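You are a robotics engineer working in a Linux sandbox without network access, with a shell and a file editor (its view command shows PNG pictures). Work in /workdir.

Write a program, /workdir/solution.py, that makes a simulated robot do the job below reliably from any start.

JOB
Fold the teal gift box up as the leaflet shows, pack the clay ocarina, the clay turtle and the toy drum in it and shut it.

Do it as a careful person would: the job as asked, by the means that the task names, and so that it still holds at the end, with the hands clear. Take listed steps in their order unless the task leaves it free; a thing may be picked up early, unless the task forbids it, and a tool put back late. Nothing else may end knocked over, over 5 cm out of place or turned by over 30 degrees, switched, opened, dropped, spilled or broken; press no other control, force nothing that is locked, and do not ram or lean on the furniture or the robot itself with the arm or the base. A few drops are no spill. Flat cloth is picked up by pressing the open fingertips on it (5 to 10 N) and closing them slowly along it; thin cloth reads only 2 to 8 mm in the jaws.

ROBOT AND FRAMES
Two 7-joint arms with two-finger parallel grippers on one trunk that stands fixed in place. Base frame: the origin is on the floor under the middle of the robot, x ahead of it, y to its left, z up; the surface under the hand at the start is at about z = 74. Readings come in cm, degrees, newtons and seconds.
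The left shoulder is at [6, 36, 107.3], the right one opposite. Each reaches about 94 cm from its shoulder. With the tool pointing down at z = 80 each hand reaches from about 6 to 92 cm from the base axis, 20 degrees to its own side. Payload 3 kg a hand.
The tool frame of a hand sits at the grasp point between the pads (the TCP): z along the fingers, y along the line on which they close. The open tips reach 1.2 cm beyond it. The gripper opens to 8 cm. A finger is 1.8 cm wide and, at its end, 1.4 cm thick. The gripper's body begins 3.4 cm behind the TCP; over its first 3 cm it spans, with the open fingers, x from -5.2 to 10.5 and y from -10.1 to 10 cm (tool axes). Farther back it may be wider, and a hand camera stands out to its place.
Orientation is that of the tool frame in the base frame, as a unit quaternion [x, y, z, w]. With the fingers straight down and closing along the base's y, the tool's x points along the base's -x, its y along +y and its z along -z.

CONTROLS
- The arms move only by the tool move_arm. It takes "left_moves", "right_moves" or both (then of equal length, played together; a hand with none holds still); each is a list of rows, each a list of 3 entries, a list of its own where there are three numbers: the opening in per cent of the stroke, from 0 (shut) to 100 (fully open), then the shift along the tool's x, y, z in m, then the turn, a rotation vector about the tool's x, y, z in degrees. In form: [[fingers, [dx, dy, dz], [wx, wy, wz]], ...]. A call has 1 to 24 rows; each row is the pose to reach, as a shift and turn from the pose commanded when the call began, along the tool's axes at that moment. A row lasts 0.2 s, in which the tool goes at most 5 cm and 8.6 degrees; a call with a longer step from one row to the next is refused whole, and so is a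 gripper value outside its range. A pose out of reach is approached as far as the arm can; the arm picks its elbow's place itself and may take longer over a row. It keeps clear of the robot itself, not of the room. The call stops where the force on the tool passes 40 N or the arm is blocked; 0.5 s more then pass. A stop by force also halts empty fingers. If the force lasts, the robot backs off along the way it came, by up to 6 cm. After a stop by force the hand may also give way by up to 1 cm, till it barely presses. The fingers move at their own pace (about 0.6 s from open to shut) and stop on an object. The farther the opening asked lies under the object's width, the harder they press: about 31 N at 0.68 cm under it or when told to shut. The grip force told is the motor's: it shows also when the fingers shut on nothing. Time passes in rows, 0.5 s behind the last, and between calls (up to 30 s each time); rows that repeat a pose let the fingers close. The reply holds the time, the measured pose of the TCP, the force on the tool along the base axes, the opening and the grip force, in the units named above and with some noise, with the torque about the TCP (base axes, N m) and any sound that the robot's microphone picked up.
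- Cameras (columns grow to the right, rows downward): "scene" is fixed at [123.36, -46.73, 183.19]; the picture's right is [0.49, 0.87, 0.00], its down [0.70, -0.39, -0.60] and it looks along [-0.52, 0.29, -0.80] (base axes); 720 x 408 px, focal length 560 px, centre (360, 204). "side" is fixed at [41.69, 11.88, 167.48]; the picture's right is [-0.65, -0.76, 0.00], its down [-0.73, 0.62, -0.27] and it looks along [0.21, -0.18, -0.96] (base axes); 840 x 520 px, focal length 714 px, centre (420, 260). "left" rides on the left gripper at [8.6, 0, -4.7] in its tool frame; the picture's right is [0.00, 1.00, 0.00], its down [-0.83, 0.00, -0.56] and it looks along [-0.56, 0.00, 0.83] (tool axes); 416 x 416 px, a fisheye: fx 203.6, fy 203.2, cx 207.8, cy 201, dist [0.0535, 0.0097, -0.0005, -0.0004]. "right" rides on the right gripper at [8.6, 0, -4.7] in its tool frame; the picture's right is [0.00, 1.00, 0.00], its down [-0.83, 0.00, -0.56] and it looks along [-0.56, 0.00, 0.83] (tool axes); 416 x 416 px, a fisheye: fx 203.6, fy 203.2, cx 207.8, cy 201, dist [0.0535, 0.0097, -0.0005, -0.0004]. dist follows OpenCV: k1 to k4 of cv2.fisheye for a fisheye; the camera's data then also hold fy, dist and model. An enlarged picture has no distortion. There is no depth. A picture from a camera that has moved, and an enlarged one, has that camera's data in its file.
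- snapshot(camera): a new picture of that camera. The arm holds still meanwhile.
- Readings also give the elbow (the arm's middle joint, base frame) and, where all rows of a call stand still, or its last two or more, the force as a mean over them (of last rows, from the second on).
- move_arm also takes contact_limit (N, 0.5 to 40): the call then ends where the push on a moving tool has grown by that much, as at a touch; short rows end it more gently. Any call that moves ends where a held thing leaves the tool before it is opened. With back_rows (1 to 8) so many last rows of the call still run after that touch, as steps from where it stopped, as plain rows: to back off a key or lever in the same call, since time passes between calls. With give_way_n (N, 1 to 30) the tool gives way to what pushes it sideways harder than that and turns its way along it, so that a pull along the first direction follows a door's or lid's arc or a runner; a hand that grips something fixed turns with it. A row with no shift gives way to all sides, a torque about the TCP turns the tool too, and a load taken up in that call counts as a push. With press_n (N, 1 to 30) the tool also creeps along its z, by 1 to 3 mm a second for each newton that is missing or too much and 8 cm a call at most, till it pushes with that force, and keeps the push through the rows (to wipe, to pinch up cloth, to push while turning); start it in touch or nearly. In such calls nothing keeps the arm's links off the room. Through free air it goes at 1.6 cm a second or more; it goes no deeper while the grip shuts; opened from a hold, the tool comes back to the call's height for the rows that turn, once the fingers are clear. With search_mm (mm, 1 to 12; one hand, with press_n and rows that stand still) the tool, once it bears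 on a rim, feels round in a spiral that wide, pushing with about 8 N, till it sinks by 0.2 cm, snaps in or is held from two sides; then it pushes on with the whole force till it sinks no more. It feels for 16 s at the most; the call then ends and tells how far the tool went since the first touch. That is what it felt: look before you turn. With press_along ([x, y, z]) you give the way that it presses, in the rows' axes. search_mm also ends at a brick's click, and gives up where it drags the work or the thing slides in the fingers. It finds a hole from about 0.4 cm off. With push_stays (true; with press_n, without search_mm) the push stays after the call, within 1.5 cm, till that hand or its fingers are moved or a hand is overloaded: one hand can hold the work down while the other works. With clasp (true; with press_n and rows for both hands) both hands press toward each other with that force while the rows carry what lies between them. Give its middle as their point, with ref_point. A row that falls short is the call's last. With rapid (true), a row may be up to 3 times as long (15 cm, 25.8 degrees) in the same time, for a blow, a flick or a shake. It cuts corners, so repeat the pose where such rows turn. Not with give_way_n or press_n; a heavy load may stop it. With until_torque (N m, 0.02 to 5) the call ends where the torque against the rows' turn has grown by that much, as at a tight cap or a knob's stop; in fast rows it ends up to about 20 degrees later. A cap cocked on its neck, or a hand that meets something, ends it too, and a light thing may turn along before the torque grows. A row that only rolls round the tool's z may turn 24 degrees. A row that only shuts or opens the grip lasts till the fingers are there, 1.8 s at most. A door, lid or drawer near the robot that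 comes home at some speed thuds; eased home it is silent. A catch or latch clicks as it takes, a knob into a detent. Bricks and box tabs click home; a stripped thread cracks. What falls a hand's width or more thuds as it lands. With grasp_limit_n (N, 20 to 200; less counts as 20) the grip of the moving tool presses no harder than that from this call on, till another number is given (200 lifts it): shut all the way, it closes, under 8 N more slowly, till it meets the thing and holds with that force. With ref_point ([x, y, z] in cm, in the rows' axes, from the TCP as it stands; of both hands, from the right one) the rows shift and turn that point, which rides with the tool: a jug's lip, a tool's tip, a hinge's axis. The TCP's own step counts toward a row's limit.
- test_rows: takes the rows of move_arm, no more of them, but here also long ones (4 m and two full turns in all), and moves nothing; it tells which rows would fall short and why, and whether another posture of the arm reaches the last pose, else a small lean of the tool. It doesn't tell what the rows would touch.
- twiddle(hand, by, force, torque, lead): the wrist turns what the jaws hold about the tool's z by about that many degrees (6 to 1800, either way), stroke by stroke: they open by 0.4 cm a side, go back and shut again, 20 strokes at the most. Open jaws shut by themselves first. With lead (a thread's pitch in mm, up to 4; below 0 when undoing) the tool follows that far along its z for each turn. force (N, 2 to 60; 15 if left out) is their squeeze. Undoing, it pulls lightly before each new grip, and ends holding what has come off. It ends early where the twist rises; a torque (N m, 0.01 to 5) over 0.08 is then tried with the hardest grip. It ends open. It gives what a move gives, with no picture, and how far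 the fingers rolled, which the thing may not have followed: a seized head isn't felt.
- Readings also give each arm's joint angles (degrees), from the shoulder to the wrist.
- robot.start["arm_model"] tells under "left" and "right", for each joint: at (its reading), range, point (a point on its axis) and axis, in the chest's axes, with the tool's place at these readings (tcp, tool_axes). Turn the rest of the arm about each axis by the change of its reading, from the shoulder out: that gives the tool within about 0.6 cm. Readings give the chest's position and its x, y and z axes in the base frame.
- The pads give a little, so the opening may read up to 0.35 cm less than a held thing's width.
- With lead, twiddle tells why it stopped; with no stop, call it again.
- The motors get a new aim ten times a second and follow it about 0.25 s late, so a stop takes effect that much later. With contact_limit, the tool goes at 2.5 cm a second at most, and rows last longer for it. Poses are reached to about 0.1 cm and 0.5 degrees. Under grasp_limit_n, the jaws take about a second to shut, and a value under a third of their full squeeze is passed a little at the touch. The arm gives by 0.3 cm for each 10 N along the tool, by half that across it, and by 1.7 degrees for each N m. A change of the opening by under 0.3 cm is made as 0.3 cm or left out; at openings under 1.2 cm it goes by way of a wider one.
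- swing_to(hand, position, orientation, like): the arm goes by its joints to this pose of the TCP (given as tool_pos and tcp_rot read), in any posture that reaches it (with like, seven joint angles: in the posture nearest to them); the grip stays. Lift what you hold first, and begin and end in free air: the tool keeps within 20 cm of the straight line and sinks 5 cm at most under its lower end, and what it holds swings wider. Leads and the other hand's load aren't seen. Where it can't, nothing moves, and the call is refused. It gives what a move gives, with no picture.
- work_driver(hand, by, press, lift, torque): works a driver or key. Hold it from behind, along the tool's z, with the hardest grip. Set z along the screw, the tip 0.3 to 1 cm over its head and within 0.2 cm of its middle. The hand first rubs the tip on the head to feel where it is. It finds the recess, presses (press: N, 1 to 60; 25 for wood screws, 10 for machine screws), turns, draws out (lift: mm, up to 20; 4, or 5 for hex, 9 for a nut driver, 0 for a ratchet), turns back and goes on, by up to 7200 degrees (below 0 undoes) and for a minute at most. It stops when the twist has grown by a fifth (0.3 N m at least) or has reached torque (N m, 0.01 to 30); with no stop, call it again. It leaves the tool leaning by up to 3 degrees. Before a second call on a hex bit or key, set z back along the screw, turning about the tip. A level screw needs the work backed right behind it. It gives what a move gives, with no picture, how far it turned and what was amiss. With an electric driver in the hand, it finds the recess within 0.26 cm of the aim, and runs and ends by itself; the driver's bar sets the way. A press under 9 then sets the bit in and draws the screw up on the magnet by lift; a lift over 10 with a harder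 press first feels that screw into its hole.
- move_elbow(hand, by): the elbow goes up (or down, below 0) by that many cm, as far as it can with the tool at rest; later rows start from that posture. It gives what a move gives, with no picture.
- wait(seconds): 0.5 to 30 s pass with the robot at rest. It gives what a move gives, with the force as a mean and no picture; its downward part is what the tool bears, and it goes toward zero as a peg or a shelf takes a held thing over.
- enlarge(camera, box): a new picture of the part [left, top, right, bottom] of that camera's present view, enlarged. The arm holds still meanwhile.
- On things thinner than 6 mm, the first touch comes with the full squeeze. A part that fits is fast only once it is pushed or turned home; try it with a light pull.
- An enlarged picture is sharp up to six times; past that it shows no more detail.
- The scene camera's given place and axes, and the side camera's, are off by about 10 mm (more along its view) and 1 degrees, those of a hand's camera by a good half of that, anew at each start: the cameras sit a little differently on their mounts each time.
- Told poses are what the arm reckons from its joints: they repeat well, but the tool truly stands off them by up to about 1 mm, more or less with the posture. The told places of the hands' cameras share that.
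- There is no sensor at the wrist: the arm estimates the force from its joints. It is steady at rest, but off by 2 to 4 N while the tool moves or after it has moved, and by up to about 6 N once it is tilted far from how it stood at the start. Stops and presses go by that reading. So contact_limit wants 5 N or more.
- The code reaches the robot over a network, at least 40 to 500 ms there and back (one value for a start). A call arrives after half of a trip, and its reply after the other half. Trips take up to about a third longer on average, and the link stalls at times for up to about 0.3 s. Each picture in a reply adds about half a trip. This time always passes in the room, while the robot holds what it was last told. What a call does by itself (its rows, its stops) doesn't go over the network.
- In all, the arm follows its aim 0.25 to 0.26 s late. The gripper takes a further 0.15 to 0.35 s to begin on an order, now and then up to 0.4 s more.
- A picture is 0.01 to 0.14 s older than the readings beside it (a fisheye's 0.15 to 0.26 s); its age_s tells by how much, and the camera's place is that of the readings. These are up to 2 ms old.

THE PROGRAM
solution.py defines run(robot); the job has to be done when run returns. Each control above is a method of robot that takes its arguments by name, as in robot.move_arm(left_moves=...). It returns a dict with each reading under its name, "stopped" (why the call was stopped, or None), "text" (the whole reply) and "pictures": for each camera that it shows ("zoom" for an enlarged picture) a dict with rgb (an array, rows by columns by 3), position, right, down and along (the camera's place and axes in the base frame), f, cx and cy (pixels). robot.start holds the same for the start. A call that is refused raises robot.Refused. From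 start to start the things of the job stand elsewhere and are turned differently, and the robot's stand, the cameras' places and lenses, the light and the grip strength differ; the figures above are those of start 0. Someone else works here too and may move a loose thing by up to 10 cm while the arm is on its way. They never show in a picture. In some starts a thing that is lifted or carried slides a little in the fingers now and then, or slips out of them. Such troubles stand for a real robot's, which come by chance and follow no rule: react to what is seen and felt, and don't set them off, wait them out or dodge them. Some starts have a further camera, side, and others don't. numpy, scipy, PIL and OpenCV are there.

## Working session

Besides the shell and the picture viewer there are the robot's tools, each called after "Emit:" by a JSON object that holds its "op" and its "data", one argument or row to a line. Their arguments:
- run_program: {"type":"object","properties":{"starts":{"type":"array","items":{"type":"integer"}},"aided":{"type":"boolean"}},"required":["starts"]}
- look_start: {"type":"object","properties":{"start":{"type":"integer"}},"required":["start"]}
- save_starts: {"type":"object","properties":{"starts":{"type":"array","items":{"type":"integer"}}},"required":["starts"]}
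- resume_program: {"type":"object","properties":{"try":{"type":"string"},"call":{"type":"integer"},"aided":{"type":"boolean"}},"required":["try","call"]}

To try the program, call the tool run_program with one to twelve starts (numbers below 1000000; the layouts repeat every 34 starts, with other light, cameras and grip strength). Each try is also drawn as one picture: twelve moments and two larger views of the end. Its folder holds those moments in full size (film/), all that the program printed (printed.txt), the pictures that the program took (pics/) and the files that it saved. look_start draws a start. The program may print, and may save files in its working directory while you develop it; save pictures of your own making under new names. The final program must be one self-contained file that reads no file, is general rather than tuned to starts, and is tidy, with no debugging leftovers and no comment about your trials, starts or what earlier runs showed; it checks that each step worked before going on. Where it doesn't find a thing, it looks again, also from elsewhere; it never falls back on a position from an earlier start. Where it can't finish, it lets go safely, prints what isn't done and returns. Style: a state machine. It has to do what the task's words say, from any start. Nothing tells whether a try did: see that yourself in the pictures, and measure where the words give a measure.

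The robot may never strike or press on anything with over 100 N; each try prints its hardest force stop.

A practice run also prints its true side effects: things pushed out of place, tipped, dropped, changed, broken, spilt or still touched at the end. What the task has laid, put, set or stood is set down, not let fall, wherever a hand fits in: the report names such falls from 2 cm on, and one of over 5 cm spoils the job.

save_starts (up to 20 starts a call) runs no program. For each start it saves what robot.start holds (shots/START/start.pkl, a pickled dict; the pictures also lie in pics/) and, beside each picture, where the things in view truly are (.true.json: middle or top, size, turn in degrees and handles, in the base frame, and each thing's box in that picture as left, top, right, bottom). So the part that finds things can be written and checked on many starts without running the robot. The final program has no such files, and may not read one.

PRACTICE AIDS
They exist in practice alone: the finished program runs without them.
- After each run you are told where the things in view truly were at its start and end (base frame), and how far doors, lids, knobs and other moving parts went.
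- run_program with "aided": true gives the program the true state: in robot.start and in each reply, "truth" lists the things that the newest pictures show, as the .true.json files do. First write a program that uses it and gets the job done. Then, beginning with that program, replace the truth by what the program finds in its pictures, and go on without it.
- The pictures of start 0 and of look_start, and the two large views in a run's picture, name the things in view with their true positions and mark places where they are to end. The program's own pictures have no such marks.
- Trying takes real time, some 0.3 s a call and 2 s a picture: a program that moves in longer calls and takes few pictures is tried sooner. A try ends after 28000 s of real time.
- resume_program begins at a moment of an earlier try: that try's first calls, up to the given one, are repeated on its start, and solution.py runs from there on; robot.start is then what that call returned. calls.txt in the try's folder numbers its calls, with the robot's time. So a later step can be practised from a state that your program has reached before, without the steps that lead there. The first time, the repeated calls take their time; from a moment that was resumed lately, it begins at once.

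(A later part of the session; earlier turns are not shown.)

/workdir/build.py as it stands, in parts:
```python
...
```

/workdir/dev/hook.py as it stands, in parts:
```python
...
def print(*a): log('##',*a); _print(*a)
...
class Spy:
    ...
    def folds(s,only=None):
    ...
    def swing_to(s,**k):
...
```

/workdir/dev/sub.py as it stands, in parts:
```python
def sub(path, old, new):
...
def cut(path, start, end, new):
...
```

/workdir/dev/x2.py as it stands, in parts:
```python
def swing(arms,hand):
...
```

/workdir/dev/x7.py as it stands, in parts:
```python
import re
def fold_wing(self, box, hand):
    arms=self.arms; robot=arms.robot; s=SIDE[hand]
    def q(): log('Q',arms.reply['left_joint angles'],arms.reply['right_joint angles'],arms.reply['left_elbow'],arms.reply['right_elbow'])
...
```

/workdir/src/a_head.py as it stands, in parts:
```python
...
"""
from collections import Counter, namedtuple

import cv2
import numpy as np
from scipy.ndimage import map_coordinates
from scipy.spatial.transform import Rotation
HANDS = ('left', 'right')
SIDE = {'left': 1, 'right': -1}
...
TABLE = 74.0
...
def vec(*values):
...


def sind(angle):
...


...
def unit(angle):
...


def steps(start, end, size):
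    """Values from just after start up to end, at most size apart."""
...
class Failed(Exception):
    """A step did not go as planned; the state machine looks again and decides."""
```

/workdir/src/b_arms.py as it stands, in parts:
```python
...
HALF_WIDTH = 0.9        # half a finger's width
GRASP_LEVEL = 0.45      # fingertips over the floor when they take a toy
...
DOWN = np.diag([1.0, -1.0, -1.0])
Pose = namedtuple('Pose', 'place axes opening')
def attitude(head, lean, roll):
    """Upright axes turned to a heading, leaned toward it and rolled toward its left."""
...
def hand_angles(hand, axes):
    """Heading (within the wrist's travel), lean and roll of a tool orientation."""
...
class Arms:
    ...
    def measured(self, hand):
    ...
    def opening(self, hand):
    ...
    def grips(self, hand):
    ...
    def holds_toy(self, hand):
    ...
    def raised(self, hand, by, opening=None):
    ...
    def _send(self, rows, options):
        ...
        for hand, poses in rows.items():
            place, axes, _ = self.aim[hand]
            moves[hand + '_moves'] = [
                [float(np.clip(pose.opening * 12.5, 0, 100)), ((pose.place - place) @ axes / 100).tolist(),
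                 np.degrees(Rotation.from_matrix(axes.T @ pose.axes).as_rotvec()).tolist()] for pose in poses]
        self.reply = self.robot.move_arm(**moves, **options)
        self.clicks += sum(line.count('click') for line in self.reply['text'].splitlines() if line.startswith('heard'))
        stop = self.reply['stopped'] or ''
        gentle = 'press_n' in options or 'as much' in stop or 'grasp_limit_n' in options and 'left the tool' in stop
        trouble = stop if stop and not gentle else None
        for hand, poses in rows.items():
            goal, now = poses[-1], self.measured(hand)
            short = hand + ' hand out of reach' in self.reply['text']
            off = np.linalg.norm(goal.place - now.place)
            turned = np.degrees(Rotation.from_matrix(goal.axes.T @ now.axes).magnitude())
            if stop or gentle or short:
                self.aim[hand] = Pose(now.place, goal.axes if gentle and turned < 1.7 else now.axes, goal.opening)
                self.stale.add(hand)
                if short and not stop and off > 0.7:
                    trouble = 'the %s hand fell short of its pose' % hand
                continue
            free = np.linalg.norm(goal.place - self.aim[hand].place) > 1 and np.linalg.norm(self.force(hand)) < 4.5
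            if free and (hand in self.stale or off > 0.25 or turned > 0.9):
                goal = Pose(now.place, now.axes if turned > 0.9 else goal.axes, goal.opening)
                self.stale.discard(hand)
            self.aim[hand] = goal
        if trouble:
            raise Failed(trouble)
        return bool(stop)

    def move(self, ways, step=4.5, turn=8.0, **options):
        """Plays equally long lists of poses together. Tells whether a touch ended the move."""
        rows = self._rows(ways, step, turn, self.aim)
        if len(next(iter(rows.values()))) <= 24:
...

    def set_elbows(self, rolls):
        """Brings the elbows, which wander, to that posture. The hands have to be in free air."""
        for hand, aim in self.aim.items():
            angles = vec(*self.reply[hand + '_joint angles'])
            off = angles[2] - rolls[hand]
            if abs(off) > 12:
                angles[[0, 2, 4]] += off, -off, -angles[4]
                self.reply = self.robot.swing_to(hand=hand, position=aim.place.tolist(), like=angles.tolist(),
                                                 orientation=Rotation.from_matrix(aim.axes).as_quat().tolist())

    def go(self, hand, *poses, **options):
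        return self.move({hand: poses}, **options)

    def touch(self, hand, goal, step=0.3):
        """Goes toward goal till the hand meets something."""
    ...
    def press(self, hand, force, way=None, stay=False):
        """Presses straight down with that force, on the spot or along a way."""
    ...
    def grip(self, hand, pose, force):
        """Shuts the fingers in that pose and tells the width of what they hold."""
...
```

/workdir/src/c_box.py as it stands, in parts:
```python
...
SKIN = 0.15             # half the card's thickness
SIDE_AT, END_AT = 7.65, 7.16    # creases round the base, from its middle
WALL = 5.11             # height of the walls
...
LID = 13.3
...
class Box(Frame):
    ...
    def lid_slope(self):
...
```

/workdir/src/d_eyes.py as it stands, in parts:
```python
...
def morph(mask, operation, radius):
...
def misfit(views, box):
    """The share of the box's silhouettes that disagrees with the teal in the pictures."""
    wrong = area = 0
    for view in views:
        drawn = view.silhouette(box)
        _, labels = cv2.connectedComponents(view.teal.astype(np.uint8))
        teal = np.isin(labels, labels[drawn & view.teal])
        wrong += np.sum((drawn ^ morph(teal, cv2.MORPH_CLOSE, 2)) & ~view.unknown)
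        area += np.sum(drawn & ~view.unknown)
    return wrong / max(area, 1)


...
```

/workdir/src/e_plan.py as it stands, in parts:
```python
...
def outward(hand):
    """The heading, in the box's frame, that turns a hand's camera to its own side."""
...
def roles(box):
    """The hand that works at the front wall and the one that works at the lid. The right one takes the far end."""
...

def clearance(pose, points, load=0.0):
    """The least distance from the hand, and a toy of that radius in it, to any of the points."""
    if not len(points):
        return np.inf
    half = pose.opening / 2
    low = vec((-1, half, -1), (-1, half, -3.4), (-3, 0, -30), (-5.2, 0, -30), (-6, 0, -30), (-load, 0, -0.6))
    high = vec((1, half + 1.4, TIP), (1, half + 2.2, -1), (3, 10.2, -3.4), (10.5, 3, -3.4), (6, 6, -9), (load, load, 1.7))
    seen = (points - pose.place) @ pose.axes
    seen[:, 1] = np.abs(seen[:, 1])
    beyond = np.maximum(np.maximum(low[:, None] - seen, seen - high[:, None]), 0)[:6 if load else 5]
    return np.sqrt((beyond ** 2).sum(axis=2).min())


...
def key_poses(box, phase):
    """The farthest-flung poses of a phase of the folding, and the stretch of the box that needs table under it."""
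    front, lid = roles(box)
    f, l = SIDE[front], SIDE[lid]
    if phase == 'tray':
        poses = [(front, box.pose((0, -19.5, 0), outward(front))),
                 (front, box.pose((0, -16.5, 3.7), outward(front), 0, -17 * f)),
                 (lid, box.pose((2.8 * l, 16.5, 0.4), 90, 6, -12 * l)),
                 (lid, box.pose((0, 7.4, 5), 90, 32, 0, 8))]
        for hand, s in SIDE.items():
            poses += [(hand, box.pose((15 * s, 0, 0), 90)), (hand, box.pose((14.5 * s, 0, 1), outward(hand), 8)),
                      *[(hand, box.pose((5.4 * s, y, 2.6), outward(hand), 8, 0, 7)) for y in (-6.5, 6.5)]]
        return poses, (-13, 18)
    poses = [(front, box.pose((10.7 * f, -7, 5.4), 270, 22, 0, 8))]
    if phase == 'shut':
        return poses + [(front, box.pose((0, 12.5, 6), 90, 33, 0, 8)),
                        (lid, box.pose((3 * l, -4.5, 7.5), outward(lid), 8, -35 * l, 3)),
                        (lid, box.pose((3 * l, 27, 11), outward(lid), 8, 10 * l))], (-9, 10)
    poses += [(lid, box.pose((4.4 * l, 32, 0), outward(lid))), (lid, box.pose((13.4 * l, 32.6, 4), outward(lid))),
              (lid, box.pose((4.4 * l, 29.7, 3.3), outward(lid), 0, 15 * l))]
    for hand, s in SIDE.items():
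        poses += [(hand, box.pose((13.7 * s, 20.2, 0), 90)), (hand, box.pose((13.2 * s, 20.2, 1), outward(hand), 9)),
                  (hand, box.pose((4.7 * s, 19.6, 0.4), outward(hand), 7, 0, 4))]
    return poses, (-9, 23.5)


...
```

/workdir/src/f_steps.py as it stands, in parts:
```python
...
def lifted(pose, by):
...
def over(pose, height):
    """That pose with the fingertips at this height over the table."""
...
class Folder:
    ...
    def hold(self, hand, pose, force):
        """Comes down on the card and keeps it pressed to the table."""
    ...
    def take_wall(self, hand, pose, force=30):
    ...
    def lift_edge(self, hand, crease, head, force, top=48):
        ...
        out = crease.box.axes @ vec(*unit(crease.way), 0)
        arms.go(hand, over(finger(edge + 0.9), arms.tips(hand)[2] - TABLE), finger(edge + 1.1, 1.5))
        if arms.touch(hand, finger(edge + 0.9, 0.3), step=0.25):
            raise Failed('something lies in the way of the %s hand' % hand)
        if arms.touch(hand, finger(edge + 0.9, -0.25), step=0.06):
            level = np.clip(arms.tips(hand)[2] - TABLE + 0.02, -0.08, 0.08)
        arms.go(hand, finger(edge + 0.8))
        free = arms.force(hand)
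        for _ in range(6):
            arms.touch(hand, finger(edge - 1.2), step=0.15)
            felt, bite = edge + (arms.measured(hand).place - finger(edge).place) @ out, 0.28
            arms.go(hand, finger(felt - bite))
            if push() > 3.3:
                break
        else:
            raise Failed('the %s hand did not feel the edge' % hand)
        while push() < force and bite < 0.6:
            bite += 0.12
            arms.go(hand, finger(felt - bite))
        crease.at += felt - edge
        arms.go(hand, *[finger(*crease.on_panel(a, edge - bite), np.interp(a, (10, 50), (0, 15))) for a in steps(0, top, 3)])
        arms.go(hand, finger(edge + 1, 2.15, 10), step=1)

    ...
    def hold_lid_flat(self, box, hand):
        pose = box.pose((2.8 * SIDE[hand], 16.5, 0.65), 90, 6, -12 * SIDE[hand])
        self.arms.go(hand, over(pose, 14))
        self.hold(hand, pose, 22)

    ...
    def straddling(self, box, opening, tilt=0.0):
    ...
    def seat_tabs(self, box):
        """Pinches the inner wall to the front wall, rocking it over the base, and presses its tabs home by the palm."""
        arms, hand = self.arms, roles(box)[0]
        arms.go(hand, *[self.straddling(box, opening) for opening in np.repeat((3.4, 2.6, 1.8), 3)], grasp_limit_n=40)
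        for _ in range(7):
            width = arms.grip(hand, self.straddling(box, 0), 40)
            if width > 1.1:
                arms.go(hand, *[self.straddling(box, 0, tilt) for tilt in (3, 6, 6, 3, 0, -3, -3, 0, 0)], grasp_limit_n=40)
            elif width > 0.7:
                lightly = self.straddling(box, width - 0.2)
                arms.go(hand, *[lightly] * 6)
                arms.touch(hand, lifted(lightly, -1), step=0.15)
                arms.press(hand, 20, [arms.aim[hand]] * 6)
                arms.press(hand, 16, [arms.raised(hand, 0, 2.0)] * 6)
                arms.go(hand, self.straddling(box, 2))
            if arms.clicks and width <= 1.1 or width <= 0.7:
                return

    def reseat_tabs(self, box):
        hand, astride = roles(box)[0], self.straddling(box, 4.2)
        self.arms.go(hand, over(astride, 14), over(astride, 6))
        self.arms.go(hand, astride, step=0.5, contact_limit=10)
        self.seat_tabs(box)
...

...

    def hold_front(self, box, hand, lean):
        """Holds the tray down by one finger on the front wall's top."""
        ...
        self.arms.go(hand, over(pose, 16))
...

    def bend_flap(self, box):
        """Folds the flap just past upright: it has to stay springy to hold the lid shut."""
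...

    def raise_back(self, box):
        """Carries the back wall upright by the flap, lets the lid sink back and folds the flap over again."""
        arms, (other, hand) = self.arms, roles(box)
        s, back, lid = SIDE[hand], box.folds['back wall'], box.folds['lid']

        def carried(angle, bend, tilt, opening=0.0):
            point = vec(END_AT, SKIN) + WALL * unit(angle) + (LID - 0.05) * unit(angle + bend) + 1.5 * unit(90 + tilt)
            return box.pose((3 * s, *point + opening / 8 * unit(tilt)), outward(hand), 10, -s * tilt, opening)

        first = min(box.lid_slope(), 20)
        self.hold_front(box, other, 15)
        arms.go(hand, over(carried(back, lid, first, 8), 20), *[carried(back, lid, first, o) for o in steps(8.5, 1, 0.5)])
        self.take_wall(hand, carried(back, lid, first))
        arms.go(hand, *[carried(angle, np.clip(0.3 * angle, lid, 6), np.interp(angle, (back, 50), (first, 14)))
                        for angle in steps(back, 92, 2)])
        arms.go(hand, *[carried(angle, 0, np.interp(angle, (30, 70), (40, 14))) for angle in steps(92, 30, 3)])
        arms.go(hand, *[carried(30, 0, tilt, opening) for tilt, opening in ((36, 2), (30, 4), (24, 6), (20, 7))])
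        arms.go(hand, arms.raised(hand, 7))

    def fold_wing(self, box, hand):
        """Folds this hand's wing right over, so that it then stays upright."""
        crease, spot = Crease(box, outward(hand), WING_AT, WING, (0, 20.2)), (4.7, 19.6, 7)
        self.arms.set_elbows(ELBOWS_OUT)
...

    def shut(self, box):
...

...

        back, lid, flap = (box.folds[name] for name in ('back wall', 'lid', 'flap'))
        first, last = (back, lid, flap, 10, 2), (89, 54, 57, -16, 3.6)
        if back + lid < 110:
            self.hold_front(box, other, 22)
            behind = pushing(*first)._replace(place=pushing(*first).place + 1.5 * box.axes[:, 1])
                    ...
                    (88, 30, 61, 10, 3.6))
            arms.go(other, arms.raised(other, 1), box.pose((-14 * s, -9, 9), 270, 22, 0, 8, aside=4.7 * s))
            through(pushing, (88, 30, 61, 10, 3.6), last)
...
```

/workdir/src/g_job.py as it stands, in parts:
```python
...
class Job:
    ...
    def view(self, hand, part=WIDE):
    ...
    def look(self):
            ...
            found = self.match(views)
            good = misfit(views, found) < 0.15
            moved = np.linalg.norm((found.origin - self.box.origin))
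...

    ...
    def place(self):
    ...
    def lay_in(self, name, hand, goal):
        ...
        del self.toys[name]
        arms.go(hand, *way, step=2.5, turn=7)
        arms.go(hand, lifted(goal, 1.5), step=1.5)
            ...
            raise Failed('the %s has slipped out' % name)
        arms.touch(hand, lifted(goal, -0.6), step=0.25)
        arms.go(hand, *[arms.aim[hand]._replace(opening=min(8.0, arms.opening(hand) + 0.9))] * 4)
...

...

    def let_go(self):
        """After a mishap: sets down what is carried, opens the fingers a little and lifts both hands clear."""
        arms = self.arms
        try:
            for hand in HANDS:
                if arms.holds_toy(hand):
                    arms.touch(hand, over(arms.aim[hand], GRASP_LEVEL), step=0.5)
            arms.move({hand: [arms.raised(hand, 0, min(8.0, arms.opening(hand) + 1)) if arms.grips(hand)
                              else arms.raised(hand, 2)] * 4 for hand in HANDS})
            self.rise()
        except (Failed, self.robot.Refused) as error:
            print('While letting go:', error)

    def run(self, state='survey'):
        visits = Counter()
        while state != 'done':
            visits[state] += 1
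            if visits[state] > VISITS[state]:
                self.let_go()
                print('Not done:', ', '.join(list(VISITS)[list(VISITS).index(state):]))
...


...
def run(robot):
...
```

```bash
cd /workdir && cat dev/sub.py && PYTHONPATH=dev python3 - <<'E'
from sub import *
sub(A,"from collections import Counter, namedtuple\n","import re\nfrom collections import Counter, namedtuple\n")
sub(B,"""        gentle = 'press_n' in options or 'as much' in stop or 'grasp_limit_n' in options and 'left the tool' in stop
""","""        let_slip = re.search(r'row (\\d+).*left the tool', stop)
        gentle = 'press_n' in options or 'as much' in stop or let_slip
""")
sub(B,"""        if trouble:
            raise Failed(trouble)
        return bool(stop)
""","""        if trouble:
            raise Failed(trouble)
        if let_slip:    # card slides out of the fingers in many a step; a lost toy shows in their opening
            rest = {hand: poses[int(let_slip.group(1)):] for hand, poses in rows.items()}
            return any(rest.values()) and self.move(rest, 4.9, 8.5, **options)
        return bool(stop)
""")
cut(B,"    def set_elbows(self, rolls):","    def go(self",'''    def swing(self, hand, pose, like):
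        self.reply = self.robot.swing_to(hand=hand, position=pose.place.tolist(), like=list(like),
                                         orientation=Rotation.from_matrix(pose.axes).as_quat().tolist())
        self.aim[hand] = self.measured(hand)._replace(opening=self.aim[hand].opening)

    def set_elbows(self, rolls):
        """Brings the elbows, which wander, to that posture. The hands have to be in free air."""
        for hand in HANDS:
            angles = vec(*self.reply[hand + '_joint angles'])
            off = angles[2] - rolls[hand]
            if abs(off) > 12:
                angles[[0, 2, 4]] += off, -off, -angles[4]
                self.swing(hand, self.aim[hand], angles.tolist())

    def unwind(self):
        """Swings an arm whose wrist has turned over up and back into the posture of the start."""
        for hand in HANDS:
            angles = self.reply[hand + '_joint angles']
            if abs(angles[4]) > 120 or angles[5] < -15:
                (x, y, _), axes, opening = self.aim[hand]
                upright = attitude(hand_angles(hand, axes)[0], 0, 0) @ DOWN
                high = Pose(vec(np.clip(x, 45, 65), y + 6 * SIDE[hand], TABLE + 34), upright, opening)
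                self.swing(hand, high, self.robot.start[hand + '_joint angles'])

''')
sub(D,"""        wrong += np.sum((drawn ^ morph(teal, cv2.MORPH_CLOSE, 2)) & ~view.unknown)
""","""        teal = morph(teal, cv2.MORPH_CLOSE, 2)
        wrong += np.sum((drawn & ~binary_fill_holes(teal) | teal & ~drawn) & ~view.unknown)
""")
sub(A,"from scipy.ndimage import map_coordinates","from scipy.ndimage import binary_fill_holes, map_coordinates")
sub(G,"misfit(views, found) < 0.15","misfit(views, found) < 0.2")
# holders
sub(E,'''def clearance(pose''','''def flat_lid_holder(box, hand):
    """The pose that pins the flat lid. The right hand leans far back, since its arm passes the front wall."""
    lean = 6 if hand == 'left' else 20
    return box.pose((2.8 * SIDE[hand], 16.5, 0.55 + HALF_WIDTH * sind(lean)), 90, lean, -12 * SIDE[hand])


def tray_holder(box, hand):
    """The pose that holds the tray down by one finger on a side wall's top."""
    return box.pose((SIDE_AT * SIDE[hand], -3.5, WALL + 0.45), 270, 20, 0, 8, aside=-4.62 * SIDE[hand])


def clearance(pose''')
sub(E,"(lid, box.pose((2.8 * l, 16.5, 0.4), 90, 6, -12 * l)),","(lid, flat_lid_holder(box, lid)),")
sub(E,"poses = [(front, box.pose((10.7 * f, -7, 5.4), 270, 22, 0, 8))]","poses = [(front, tray_holder(box, front))]")
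sub(F,"pose = box.pose((2.8 * SIDE[hand], 16.5, 0.65), 90, 6, -12 * SIDE[hand])","pose = flat_lid_holder(box, hand)")
cut(F,"    def hold_front(self","    def bend_flap",'''    def hold_tray(self, box, hand):
        pose = tray_holder(box, hand)
        self.arms.go(hand, over(pose, 16))
        self.hold(hand, pose, 15)

''')
sub(F,"self.hold_front(box, other, 22)","self.hold_tray(box, other)")
sub(F,"box.pose((-14 * s, -9, 9), 270, 22, 0, 8, aside=4.7 * s)","box.pose((-18.7 * s, -6, 9), 270, 20, 0, 8)")
cut(F,"    def raise_back(self","    def fold_wing",'''    def raise_back(self, box):
        """Carries the back wall upright by the flap, lets the lid sink back and folds the flap over again."""
        arms, (other, hand) = self.arms, roles(box)
        s, pinch = SIDE[hand], 1.5
        back, lid = (box.folds['back wall'], box.folds['lid']) if box.lid_slope() > 5 else (0.0, 0.0)

        def carried(angle, bend, tilt, opening=0.0):
            point = vec(END_AT, SKIN) + WALL * unit(angle) + (LID - 0.05) * unit(angle + bend) + pinch * unit(90 + tilt)
            return box.pose((3 * s, *point + opening / 8 * unit(tilt)), outward(hand), 10, -s * tilt, opening)

        first = min(back + lid, 20)
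        self.hold_tray(box, other)
        arms.go(hand, over(carried(back, lid, first, 8), 20), *[carried(back, lid, first, o) for o in steps(8.5, 1, 0.5)])
        self.take_wall(hand, carried(back, lid, first))
        pinch += arms.measured(hand).place[2] - carried(back, lid, first).place[2]
        arms.go(hand, *[carried(angle, np.clip(0.3 * angle, lid, 6), np.interp(angle, (back, 50), (first, 14)))
                        for angle in steps(back, 92, 2)])
        arms.go(hand, *[carried(angle, 0, np.interp(angle, (10, 70), (20, 14))) for angle in steps(92, 10, 3)])
        arms.go(hand, *[carried(10 + 3 * opening, 0, 20, opening) for opening in steps(0, 7, 0.7)])
        arms.go(hand, arms.raised(hand, 7))

''')
cut(F,"        for _ in range(7):\n            width","    def reseat_tabs",'''        for _ in range(6):
            width = arms.grip(hand, self.straddling(box, 0), 40)
            if width <= 1.1:
                break
            arms.go(hand, *[self.straddling(box, 0, tilt) for tilt in (3, 6, 6, 3, 0, -3, -3, 0, 0)], grasp_limit_n=40)
        if 0.7 < width <= 1.1:
            lightly = self.straddling(box, width - 0.2)
            arms.go(hand, *[lightly] * 6)
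            arms.touch(hand, lifted(lightly, -1), step=0.15)
            arms.press(hand, 20, [arms.aim[hand]] * 6)
            arms.press(hand, 16, [arms.raised(hand, 0, 2.0)] * 6)

''')
sub(F,"""        back, lid, flap = (box.folds[name] for name in ('back wall', 'lid', 'flap'))
""","""        back, lid, flap = box.folds['back wall'], box.folds['lid'], np.clip(box.folds['flap'], 38, 56)
""")
cut(G,"        arms.go(hand, *way, step=2.5, turn=7)","        arms.touch(hand, lifted(goal, -0.6)",'''        for poses, step in ((way, 2.5), ([lifted(goal, 1.5)], 1.5)):
            arms.go(hand, *poses, step=step, turn=7)
            if not arms.holds_toy(hand):
                raise Failed('the %s has slipped out' % name)
''')
cut(G,"    def let_go(self):","    def run(self",'''    def let_go(self):
        """After a mishap: sets down what is carried, frees the hands that grip and then lifts both clear."""
        arms = self.arms

        def free(hand):
            if arms.holds_toy(hand):
                arms.touch(hand, over(arms.aim[hand], GRASP_LEVEL), step=0.5)
            if arms.grips(hand):
                arms.go(hand, *[arms.raised(hand, 0, min(8.0, arms.opening(hand) + 1))] * 3)
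            arms.go(hand, arms.raised(hand, 3), step=1)

        for action in (*[partial(free, hand) for hand in sorted(HANDS, key=arms.grips, reverse=True)],
                       self.rise, arms.unwind):
            try:
                action()
            except (Failed, self.robot.Refused) as error:
                print('While letting go:', error)

''')
sub(A,"from collections import Counter, namedtuple\n","from collections import Counter, namedtuple\nfrom functools import partial\n")
E
cat dev/p1.py | head -30; ./build.py dev ck=060_start34:129:inner_wall,060_start58:147:inner_wall,060_start34:218:wings,060_start58:264:wings,060_start58:389,060_start41:400
```

```text
def sub(path, old, new):
    s=open(path).read(); assert s.count(old)==1,(path,s.count(old),old[:70]); open(path,'w').write(s.replace(old,new))
def cut(path, start, end, new):
    s=open(path).read(); a=s.index(start); b=s.index(end,a+1); open(path,'w').write(s[:a]+new+s[b:])
A,B,C,D,E,F,G=['/workdir/src/'+n+'.py' for n in 'a_head b_arms c_box d_eyes e_plan f_steps g_job'.split()]; H='/workdir/dev/hook.py'
from v1 import *
from types import SimpleNamespace as NS
DS=pickle.load(open('desks.pkl','rb'))
DONE={**dict.fromkeys(CREASES,90.),'back wall':23,'lid':6,'flap':50,'left wing':97,'right wing':97}
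for s in map(int,sys.argv[1:]) if sys.argv[1:] else range(34):
    d=DS[s]; desk=NS(near=d['near'],right=d['right'],obstacles=d['obstacles']); toys={n:Toy(*v) for n,v in d['toys'].items()}
    b=Box(*d['stand']); t=time.process_time()
    S=Siting(b,desk,toys); g=S.best('tray',['lid','shut']); o='%d (%.0f %.0f %.0f)->(%.1f %.1f) tr %.1f %.1f %.1f sh %.1f'%(s,*b.stand,*g[:2],*[S.trouble(g,p) for p in ('tray','lid','shut')],S.shove(g))
    t1=time.process_time()-t
    b=Box(*g,{**DONE,'back wall':0,'lid':0,'flap':0,'left wing':0,'right wing':0}); S=Siting(b,desk,toys)
    if S.trouble(g,'lid')+S.trouble(g,'shut')>0.5:
        g=S.best('lid',['shut']); o+=' =>(%.1f %.1f) %.1f %.1f sh %.1f'%(*g[:2],S.trouble(g,'lid'),S.trouble(g,'shut'),S.shove(g))
    b=Box(*g,DONE); t=time.process_time()
    for n in KINDS:
        others={k:v for k,v in toys.items() if k!=n}; pts=np.vstack([desk.obstacles,b.edges(),toy_points(others)])
        G=grasps(n,toys[n],pts); SL={h:slot(n,h,b,others,pts) for h in G}; h=min(G,key=lambda h:G[h][0]+SL[h][0])
        a=hand_angles(h,G[h][1].axes); p=b.local(SL[h][1].place)
        o+=' | %s %.0f/%.0f c%.1f %.1f,%.1f c%.1f'%(h[0],a[0],a[1],G[h][0],*p[:2],SL[h][0]); toys[n]=Toy(b.world((*p[:2],0.3)),0)
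    print(o,'t%.0f,%.0f'%(t1,time.process_time()-t))
1655 lines
```

Emit:
{"op": "resume_program", "data": {
  "try": "060_start34",
  "call": 218,
  "aided": true
}}

```text
start 34: the program ran to its end; ended at 843 s after 150 calls; force stops 0; side effects: none; picture: runs/061_start34/film.png
truly, at the start (base frame, cm): teal gift box middle [58.2, -15.0, 74.1], turned -91.0 degrees; clay ocarina middle [72.7, 8.8, 75.1], turned -10.0 degrees; teal gift box inside top [58.4, -15.0, 74.3], turned -91.0 degrees; clay turtle middle [60.0, 6.8, 75.1], turned 84.0 degrees; toy drum middle [53.0, 8.3, 75.1], turned 108.0 degrees; leaflet middle [56.7, 23.9, 87.3], turned 1.0 degrees; teal gift box right side middle [58.0, -25.2, 74.1], turned to -0.0 degrees (shut 90.0, open 0.0); teal gift box right front ear middle [48.3, -25.0, 74.1], turned to -0.0 degrees (shut 90.0, open 0.0); teal gift box front wall middle [48.5, -14.8, 74.1], turned to -0.0 degrees (shut 90.0, open 0.0); teal gift box right back ear middle [67.7, -25.4, 74.1], turned to 0.0 degrees (shut 90.0, open 0.0); teal gift box wall top middle [45.6, -14.7, 74.1], turned to -0.0 degrees (shut 90.0, open 0.0); teal gift box inner wall middle [42.8, -14.7, 74.1], turned to 0.0 degrees (shut 90.0, open 0.0); teal gift box back wall middle [68.0, -15.3, 74.1], turned to -0.0 degrees (shut 90.0, open 0.0); teal gift box left side middle [58.5, -4.8, 74.1], turned to -0.0 degrees (shut 90.0, open 0.0); teal gift box left front ear middle [48.7, -4.6, 74.1], turned to -0.0 degrees (shut 90.0, open 0.0); teal gift box right lid wing middle [77.3, -24.6, 74.1], turned to 0.0 degrees (shut 90.0, open 0.0)
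truly, at the end (base frame, cm): teal gift box middle [38.7, -5.9, 74.1], turned -93.0 degrees; clay ocarina middle [72.7, 8.8, 75.1], turned -10.0 degrees; teal gift box inside top [38.9, -5.9, 74.3], turned -93.0 degrees; clay turtle middle [59.8, 7.7, 75.1], turned 77.0 degrees; toy drum middle [53.0, 8.3, 75.1], turned 108.0 degrees; leaflet middle [56.7, 23.9, 87.3], turned 1.0 degrees; teal gift box right lid wing middle [56.8, -15.9, 77.6], turned to 0.1 degrees (shut 90.0, open 0.0); teal gift box left lid wing middle [57.7, 2.3, 77.6], turned to 0.2 degrees (shut 90.0, open 0.0); teal gift box right back ear middle [45.5, -11.1, 76.7], turned to 85.6 degrees (shut 90.0, open 0.0); teal gift box left back ear middle [46.0, -1.5, 76.7], turned to 84.6 degrees (shut 90.0, open 0.0); teal gift box right side middle [38.3, -13.6, 76.7], turned to 89.7 degrees (shut 90.0, open 0.0); teal gift box left side middle [39.0, 1.7, 76.7], turned to 90.7 degrees (shut 90.0, open 0.0); teal gift box lid flap middle [63.6, -7.1, 82.2], turned to 48.8 degrees (shut 90.0, open 0.0); teal gift box lid middle [57.0, -6.8, 77.5], turned to 17.6 degrees (shut 90.0, open 0.0); teal gift box wall top middle [31.8, -5.6, 79.3], turned to 82.5 degrees (shut 90.0, open 0.0); teal gift box right front ear middle [31.6, -10.3, 76.7], turned to 89.6 degrees (shut 90.0, open 0.0)
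truly, parts that move: teal gift box right side turns from 90 (shut) to 0 (open) degrees: -0 at the start, -0 to 153.1 on the way, 89.7 at the end; teal gift box right front ear turns from 90 (shut) to 0 (open) degrees: -0 at the start, -49.7 to 162.7 on the way, 89.6 at the end; teal gift box front wall turns from 90 (shut) to 0 (open) degrees: -0 at the start, -0 to 90.6 on the way, 89.5 at the end; teal gift box right back ear turns from 90 (shut) to 0 (open) degrees: 0 at the start, -49.7 to 163.7 on the way, 85.6 at the end; teal gift box wall top turns from 90 (shut) to 0 (open) degrees: -0 at the start, -1.4 to 97.7 on the way, 82.5 at the end; teal gift box inner wall turns from 90 (shut) to 0 (open) degrees: 0 at the start, -1.5 to 109.9 on the way, 96.6 at the end; teal gift box back wall turns from 90 (shut) to 0 (open) degrees: -0 at the start, -0.1 to 40.9 on the way, 6.5 at the end; teal gift box left side turns from 90 (shut) to 0 (open) degrees: -0 at the start, -0 to 154.5 on the way, 90.7 at the end
Not done: back wall, wings, pack, shut
```

Emit:
{"op": "resume_program", "data": {
  "try": "060_start58",
  "call": 389,
  "aided": true
}}

```text
start 58: the program ran to its end; ended at 893 s after 24 calls; force stops 0; side effects: none; picture: runs/062_start58/film.png
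truly, at the start (base frame, cm): teal gift box middle [55.5, -0.3, 74.1], turned -121.0 degrees; clay ocarina middle [59.2, 21.1, 75.1], turned -24.0 degrees; teal gift box inside top [55.6, -0.4, 74.3], turned -121.0 degrees; clay turtle middle [67.2, 21.3, 75.1], turned -17.0 degrees; toy drum middle [49.6, 23.4, 75.1], turned 70.0 degrees; leaflet middle [53.0, 39.5, 87.3], turned -3.0 degrees; teal gift box right back ear middle [58.5, -14.1, 74.1], turned to 0.0 degrees (shut 90.0, open 0.0); teal gift box right lid wing middle [67.3, -18.1, 74.1], turned to 0.0 degrees (shut 90.0, open 0.0); teal gift box right side middle [50.2, -9.1, 74.1], turned to -0.0 degrees (shut 90.0, open 0.0); teal gift box back wall middle [63.8, -5.3, 74.1], turned to -0.0 degrees (shut 90.0, open 0.0); teal gift box lid middle [71.7, -10.1, 74.1], turned to 0.0 degrees (shut 90.0, open 0.0); teal gift box right front ear middle [41.9, -4.1, 74.1], turned to -0.0 degrees (shut 90.0, open 0.0); teal gift box lid flap middle [79.2, -14.6, 74.1], turned to 0.0 degrees (shut 90.0, open 0.0); teal gift box left back ear middle [69.0, 3.4, 74.1], turned to 0.0 degrees (shut 90.0, open 0.0); teal gift box left lid wing middle [76.7, -2.4, 74.1], turned to 0.0 degrees (shut 90.0, open 0.0); teal gift box front wall middle [47.1, 4.7, 74.1], turned to -0.0 degrees (shut 90.0, open 0.0)
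truly, at the end (base frame, cm): teal gift box middle [42.2, -4.2, 74.1], turned -93.0 degrees; clay ocarina middle [43.7, -7.5, 75.4], turned -76.0 degrees; teal gift box inside top [42.4, -4.2, 74.3], turned -93.0 degrees; clay turtle middle [43.7, -0.8, 75.4], turned 118.0 degrees; toy drum middle [39.2, -4.5, 75.4], turned -164.0 degrees; teal gift box right lid wing middle [42.4, -11.5, 77.1], turned to 88.0 degrees (shut 90.0, open 0.0); teal gift box left lid wing middle [43.0, 3.1, 77.1], turned to 88.1 degrees (shut 90.0, open 0.0); teal gift box right side middle [41.9, -11.8, 76.7], turned to 89.8 degrees (shut 90.0, open 0.0); teal gift box left side middle [42.6, 3.4, 76.7], turned to 90.6 degrees (shut 90.0, open 0.0); teal gift box lid middle [43.0, -4.2, 79.0], turned to 94.2 degrees (shut 90.0, open 0.0); teal gift box right back ear middle [48.9, -9.3, 76.7], turned to 89.5 degrees (shut 90.0, open 0.0); teal gift box wall top middle [35.4, -3.9, 79.3], turned to 86.1 degrees (shut 90.0, open 0.0); teal gift box left back ear middle [49.3, 0.3, 76.7], turned to 89.5 degrees (shut 90.0, open 0.0); teal gift box right front ear middle [35.2, -8.6, 76.7], turned to 89.6 degrees (shut 90.0, open 0.0); teal gift box left front ear middle [35.6, 0.8, 76.7], turned to 89.6 degrees (shut 90.0, open 0.0); teal gift box lid flap middle [36.2, -3.9, 76.7], turned to 85.6 degrees (shut 90.0, open 0.0)
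truly, parts that move: teal gift box right back ear turns from 90 (shut) to 0 (open) degrees: 0 at the start, -50.8 to 167.7 on the way, 89.5 at the end; teal gift box right lid wing turns from 90 (shut) to 0 (open) degrees: 0 at the start, 0 to 171.1 on the way, 88 at the end; teal gift box right side turns from 90 (shut) to 0 (open) degrees: -0 at the start, -0 to 153.4 on the way, 89.8 at the end; teal gift box back wall turns from 90 (shut) to 0 (open) degrees: -0 at the start, -1.1 to 86.5 on the way, 86.5 at the end; teal gift box lid turns from 90 (shut) to 0 (open) degrees: 0 at the start, -0.1 to 94.2 on the way, 94.2 at the end; teal gift box right front ear turns from 90 (shut) to 0 (open) degrees: -0 at the start, -50.8 to 163.7 on the way, 89.6 at the end; teal gift box lid flap turns from 90 (shut) to 0 (open) degrees: 0 at the start, -2.8 to 103.4 on the way, 85.6 at the end; teal gift box left back ear turns from 90 (shut) to 0 (open) degrees: 0 at the start, -50.8 to 164.5 on the way, 89.5 at the end
The box is folded, packed and shut.
```

Emit:
{"op": "resume_program", "data": {
  "try": "060_start58",
  "call": 147,
  "aided": true
}}

```text
start 58: the program ran to its end; ended at 366 s after 14 calls; force stops 0; side effects: none; picture: runs/063_start58/film.png
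truly, at the start (base frame, cm): teal gift box middle [55.5, -0.3, 74.1], turned -121.0 degrees; clay ocarina middle [59.2, 21.1, 75.1], turned -24.0 degrees; teal gift box inside top [55.6, -0.4, 74.3], turned -121.0 degrees; clay turtle middle [67.2, 21.3, 75.1], turned -17.0 degrees; toy drum middle [49.6, 23.4, 75.1], turned 70.0 degrees; leaflet middle [53.0, 39.5, 87.3], turned -3.0 degrees; teal gift box right back ear middle [58.5, -14.1, 74.1], turned to 0.0 degrees (shut 90.0, open 0.0); teal gift box right lid wing middle [67.3, -18.1, 74.1], turned to 0.0 degrees (shut 90.0, open 0.0); teal gift box right side middle [50.2, -9.1, 74.1], turned to -0.0 degrees (shut 90.0, open 0.0); teal gift box back wall middle [63.8, -5.3, 74.1], turned to -0.0 degrees (shut 90.0, open 0.0); teal gift box lid middle [71.7, -10.1, 74.1], turned to 0.0 degrees (shut 90.0, open 0.0); teal gift box right front ear middle [41.9, -4.1, 74.1], turned to -0.0 degrees (shut 90.0, open 0.0); teal gift box lid flap middle [79.2, -14.6, 74.1], turned to 0.0 degrees (shut 90.0, open 0.0); teal gift box left back ear middle [69.0, 3.4, 74.1], turned to 0.0 degrees (shut 90.0, open 0.0); teal gift box left lid wing middle [76.7, -2.4, 74.1], turned to 0.0 degrees (shut 90.0, open 0.0); teal gift box front wall middle [47.1, 4.7, 74.1], turned to -0.0 degrees (shut 90.0, open 0.0)
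truly, at the end (base frame, cm): teal gift box middle [43.0, -4.9, 74.2], turned -96.0 degrees; clay ocarina middle [59.2, 21.1, 75.1], turned -24.0 degrees; teal gift box inside top [43.1, -4.9, 74.3], turned -96.0 degrees; clay turtle middle [67.2, 21.3, 75.1], turned -17.0 degrees; toy drum middle [49.6, 23.4, 75.1], turned 70.0 degrees; teal gift box left back ear middle [50.5, 0.1, 77.4], turned to 86.0 degrees (shut 90.0, open 0.0); teal gift box right back ear middle [49.3, -10.8, 77.1], turned to 88.4 degrees (shut 90.0, open 0.0); teal gift box right side middle [42.1, -12.9, 76.7], turned to 81.2 degrees (shut 90.0, open 0.0); teal gift box left side middle [43.8, 3.5, 76.6], turned to 72.5 degrees (shut 90.0, open 0.0); teal gift box right lid wing middle [61.1, -16.0, 74.2], turned to 0.2 degrees (shut 90.0, open 0.0); teal gift box left lid wing middle [63.0, 2.2, 74.2], turned to 0.0 degrees (shut 90.0, open 0.0); teal gift box left front ear middle [36.5, 1.5, 77.5], turned to 84.8 degrees (shut 90.0, open 0.0); teal gift box right front ear middle [35.4, -9.2, 77.1], turned to 86.0 degrees (shut 90.0, open 0.0); teal gift box back wall middle [52.6, -5.9, 74.2], turned to -0.0 degrees (shut 90.0, open 0.0); teal gift box lid middle [61.8, -6.9, 74.1], turned to 0.0 degrees (shut 90.0, open 0.0); teal gift box inner wall middle [30.9, -3.6, 80.4], turned to 1.0 degrees (shut 90.0, open 0.0)
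truly, parts that move: teal gift box right back ear turns from 90 (shut) to 0 (open) degrees: 0 at the start, -50.8 to 167.7 on the way, 88.4 at the end; teal gift box right lid wing turns from 90 (shut) to 0 (open) degrees: 0 at the start, 0 to 0.2 on the way, 0.2 at the end; teal gift box right side turns from 90 (shut) to 0 (open) degrees: -0 at the start, -0 to 153.4 on the way, 81.2 at the end; teal gift box back wall turns from 90 (shut) to 0 (open) degrees: -0 at the start, -0.1 to 4.7 on the way, -0 at the end; teal gift box lid turns from 90 (shut) to 0 (open) degrees: 0 at the start, 0 to 0.9 on the way, 0 at the end; teal gift box right front ear turns from 90 (shut) to 0 (open) degrees: -0 at the start, -50.8 to 163.7 on the way, 86 at the end; teal gift box lid flap turns from 90 (shut) to 0 (open) degrees: 0 at the start, 0 to 0 on the way, 0 at the end; teal gift box left back ear turns from 90 (shut) to 0 (open) degrees: 0 at the start, -50.8 to 164.5 on the way, 86 at the end
The box is folded, packed and shut.
```

```bash
cd /workdir; cut -c1-200 runs/061_start34/log.txt | grep -v -E "views_from|rise/|swing|resync|^FULL|TOYS" | head -48; echo; cut -c1-170 runs/063_start58/log.txt | grep -v -E "views_from|rise/|swing|resync|^FULL|TOYS"; cut -c1-170 runs/062_start58/log.txt | grep -v -E "views_from|rise/|swing|resync|^FULL|TOYS"
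```

```text
STATE back wall call 218 t445
  219 t448 hold_tray/send  L(12.28 -3.45 15.93|1 3 3|8.0) iw=97 fw=90
  220 t450 hold/send  L(12.24 -3.43 6.11|1 -0 2|8.0) 
  221 t452 touch/send*  L(12.28 -3.39 5.53|-1 3 1|8.0) 
  222 t453 press/send  L(12.26 -3.40 5.28|4 0 15|7.9) 
  223 t459 raise_back/send  R(-3.18 26.07 1.66|-1 1 1|4.5) f=52
  224 t462 raise_back/send  R(-3.22 25.60 1.61|1 1 1|1.1) f=82
  225 t463 grip/send  R(-3.21 25.56 1.65|0 2 1|0.3) f=90
  226 t468 raise_back/send  R(-3.12 17.94 16.13|-1 -2 -3|0.3) box -0.2 0.1 t3 lbe=79 ls=89 f=41 l=38
  227 t473 raise_back/send  R(-3.15 4.73 19.95|-1 2 -1|0.3) box -0.4 0.2 t3 rbe=88 lbe=88 f=-4
  228 t479 raise_back/send  R(-2.74 23.74 8.32|-3 2 1|0.3) box -0.3 0.3 t1 lbe=85 f=79 l=29
  229 t481 raise_back/send  R(-3.10 24.83 4.79|-3 4 2|0.3) box -0.3 0.1 t1 f=97 l=13
  230 t483 raise_back/send  R(-2.93 23.21 11.22|0 1 -2|7.0) box -0.3 0.1 t0 f=48 l=19
  231 t484 raise_back/send  R(-3.02 23.14 18.17|2 -0 -0|7.0) box -0.3 0.1 t0 bw=7
LOOK 235 (38.3 -6.4 269.4) mis 0.037 cpu 0.3 err -0.01 -0.01 0.4 bw=7/7 l=19/19 f=49/48 lw=1/0 rw=-0/0
STATE back wall call 235 t489
  236 t493 hold_tray/send  L(12.28 -3.37 16.09|2 1 2|8.0) 
  237 t495 hold/send  L(12.22 -3.41 6.19|1 2 2|8.0) 
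  238 t497 touch/send*  L(12.21 -3.37 5.50|0 2 3|8.0) 
  239 t498 press/send  L(12.14 -3.39 5.34|4 -0 13|8.0) 
  240 t505 raise_back/send  R(-3.14 23.91 7.95|0 2 1|1.1) f=61 l=24
  241 t506 grip/send  R(-3.20 23.70 7.85|1 -3 -0|0.3) bw=10 f=80 l=20
  242 t512 raise_back/send  R(-3.13 17.43 16.47|0 -2 -4|0.3) box -0.2 0.2 t4 bw=37 f=42
  243 t516 raise_back/send  R(-3.10 4.91 19.68|-1 1 -3|0.3) box -0.2 0.2 t5 rbe=88 lbe=89 f=-1 l=28
  244 t522 raise_back/send  R(-3.17 23.84 8.28|0 -2 1|0.3) box -0.2 0.2 t1 lbe=85 bw=13 f=78 l=17
  245 t524 raise_back/send  R(-3.28 24.92 4.76|-1 0 3|0.3) bw=-0 f=90 l=19
  246 t527 raise_back/send  R(-2.87 23.17 11.06|1 -1 -1|7.0) f=42 l=21
  247 t528 raise_back/send  R(-2.84 23.15 18.13|2 -1 -1|7.0) bw=7
LOOK 251 (38.3 -6.3 269.5) mis 0.035 cpu 0.3 err 0.00 -0.02 0.5 bw=8/8 l=20/21 f=43/42 lw=1/0 rw=-1/0
STATE back wall call 251 t533
  252 t537 hold_tray/send  L(12.30 -3.45 16.01|0 1 3|8.0) 
  253 t539 hold/send  L(12.30 -3.41 6.10|1 0 2|8.0) 
  254 t540 touch/send*  L(12.16 -3.47 5.52|0 1 4|8.0) 
  255 t541 press/send  L(12.17 -3.43 5.33|3 1 13|8.0) 
  256 t548 raise_back/send  R(-3.20 23.66 8.39|0 0 1|1.1) f=59 l=25
  257 t549 grip/send  R(-3.13 23.47 8.31|1 -2 -1|0.3) f=78
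  258 t555 raise_back/send  R(-3.07 17.23 16.44|0 -3 -3|0.3) box -0.1 0.2 t3 lbe=87 bw=40 f=41 l=20
  259 t559 raise_back/send  R(-3.01 4.87 19.69|-0 1 -2|0.3) box -0.2 0.4 t6 rbe=88 f=-2 l=28
  260 t565 raise_back/send  R(-3.17 23.77 8.33|-2 0 2|0.3) box -0.2 0.3 t1 lbe=85 bw=11 f=78 l=20
  261 t567 raise_back/send  R(-3.28 24.88 4.80|-1 2 4|0.3) bw=-0 f=91
  262 t570 raise_back/send  R(-3.13 23.22 11.23|0 -0 -1|7.0) f=42
  263 t571 raise_back/send  R(-3.14 23.20 18.19|2 -0 1|7.0) bw=7
LOOK 267 (38.4 -6.2 269.1) mis 0.035 cpu 0.3 err -0.01 0.01 0.1 bw=8/8 l=20/21 f=43/42 lw=1/0 rw=-0/0
STATE back wall call 267 t576
  268 t580 hold_tray/send  L(12.26 -3.50 15.97|-0 2 4|8.0) 
  269 t582 hold/send  L(12.20 -3.39 6.14|1 1 2|8.0) 
  270 t583 touch/send*  L(12.15 -3.41 5.52|3 2 2|8.0) 
  271 t584 press/send  L(12.14 -3.42 5.33|2 1 12|8.0) 

STATE front wall call 147 t330
  148 t334 hold_lid_flat/send  R(-2.75 16.59 14.05|2 0 -1|0.0) 
  149 t336 hold/send  R(-2.74 16.59 1.45|2 2 -0|0.0) 
  150 t338 touch/send*  R(-2.73 16.56 0.81|2 1 1|0.0) 
  151 t340 press/send  R(-2.71 16.60 0.58|-2 -7 22|0.0) 
  152 t344 raise_front/send  L(0.07 -13.99 2.21|0 0 1|8.0) iw=3 wt=39
  153 t349 raise_front/send  L(0.06 -12.71 2.44|-1 2 -1|0.8) box -0.2 0.2 t3 iw=9 wt=57 fw=4
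  154 t350 grip/send*  L(0.04 -12.57 2.43|1 2 -1|0.7) box -0.2 0.2 t3  stopped in row 2 (left hand): the held thing left the tool; the commanded pose is now the measured 
  155 t356 raise_front/send  L(-0.03 -8.25 7.18|2 -4 -1|0.5) box -0.1 0.3 t5 bw=5 iw=-3 wt=24 fw=69
  156 t357 raise_front/send  L(-0.00 -7.07 7.41|1 -3 -0|0.5) box -0.1 0.3 t5 wt=16 fw=82
  157 t360 raise_front/send  L(-0.01 -10.80 14.04|0 1 -0|8.0) box -0.1 0.3 t0 bw=-0 iw=1 wt=34 fw=38
LOOK 161 (42.8 -4.7 263.9) mis 0.027 cpu 0.3 err -0.18 0.19 -0.1 ls=74/72 rs=82/81 fw=41/38 wt=28/34 iw=4/1
STATE front wall call 161 t366
## The box is folded, packed and shut.
END t366 lbe=86 rbe=88 ls=72 rs=81 lfe=85 rfe=86 rw=0 lw=0 bw=-0 l=0 f=0 iw=1 wt=34 fw=38
STATE shut call 389 t830
  390 t834 hold_tray/send  L(12.29 -3.40 16.03|-0 1 -1|8.0) lfe=90 iw=93 fw=90
  391 t836 hold/send  L(12.24 -3.38 6.19|-0 -0 0|8.0) 
  392 t837 touch/send*  L(12.20 -3.45 5.53|0 -0 2|8.0) 
  393 t839 press/send  L(12.19 -3.46 5.33|2 0 13|8.0) 
  394 t842 shut/send  R(-3.01 27.07 10.70|2 1 -1|2.0) 
  395 t847 through/send  R(-3.00 11.39 19.28|2 2 -0|3.3) lbe=88 f=55 l=33
  396 t851 through/send  R(-3.00 0.70 16.91|1 1 1|3.6) l=43
  397 t852 shut/send  L(18.77 -6.03 8.45|0 1 -1|8.0) bw=76
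  398 t855 through/send  R(-3.03 -3.76 13.27|1 -0 2|3.6) f=62 l=57
  399 t861 shut/send  L(21.98 14.08 11.95|1 -0 0|8.0) 
  400 t864 shut/send  L(0.02 10.10 4.05|0 2 -1|8.0) bw=82
  401 t865 shut/send  L(0.02 8.20 3.99|1 4 -1|8.0) box -0.2 -0.4 t0 f=69 l=55
  402 t869 through/send  R(-2.99 -3.99 8.98|1 -3 3|3.2) box -0.2 -0.3 t0 f=102 l=72
  403 t871 through/send  R(-3.03 -4.48 7.21|1 -2 2|3.2) box -0.3 -0.2 t0 l=80
  404 t873 through/send  R(-2.98 -5.42 7.51|1 1 -1|4.6) box -0.3 -0.5 t0 f=93 l=82 q [-115.2, -56.9, 141.7, 84.2, 47.1, 85.3, -170.0] [-17.7, 17.9, 50.4, 152.8, -39.6, 12
  405 t875 shut/send  L(20.03 14.09 13.99|-1 1 -0|8.0) box -0.3 -0.5 t0 
  406 t879 through/send  R(-2.98 -5.63 5.44|1 1 1|4.6) box -0.3 -0.5 t0 f=86 l=94
  407 t880 shut/send  R(-2.97 -5.69 6.88|1 0 -1|4.6) box -0.3 -0.5 t0 
LOOK 413 (42.1 -4.0 -92.7) mis 0.045 cpu 0.3 err -0.15 0.06 0.3 bw=86/86 l=94/94 f=90/86 lw=89/88 rw=92/88
## The box is folded, packed and shut.
END t892 rw=88 lw=88 rbe=90 lbe=90 rs=90 ls=91 f=86 l=94 bw=86 wt=86 rfe=90 lfe=90 iw=93 fw=89
```

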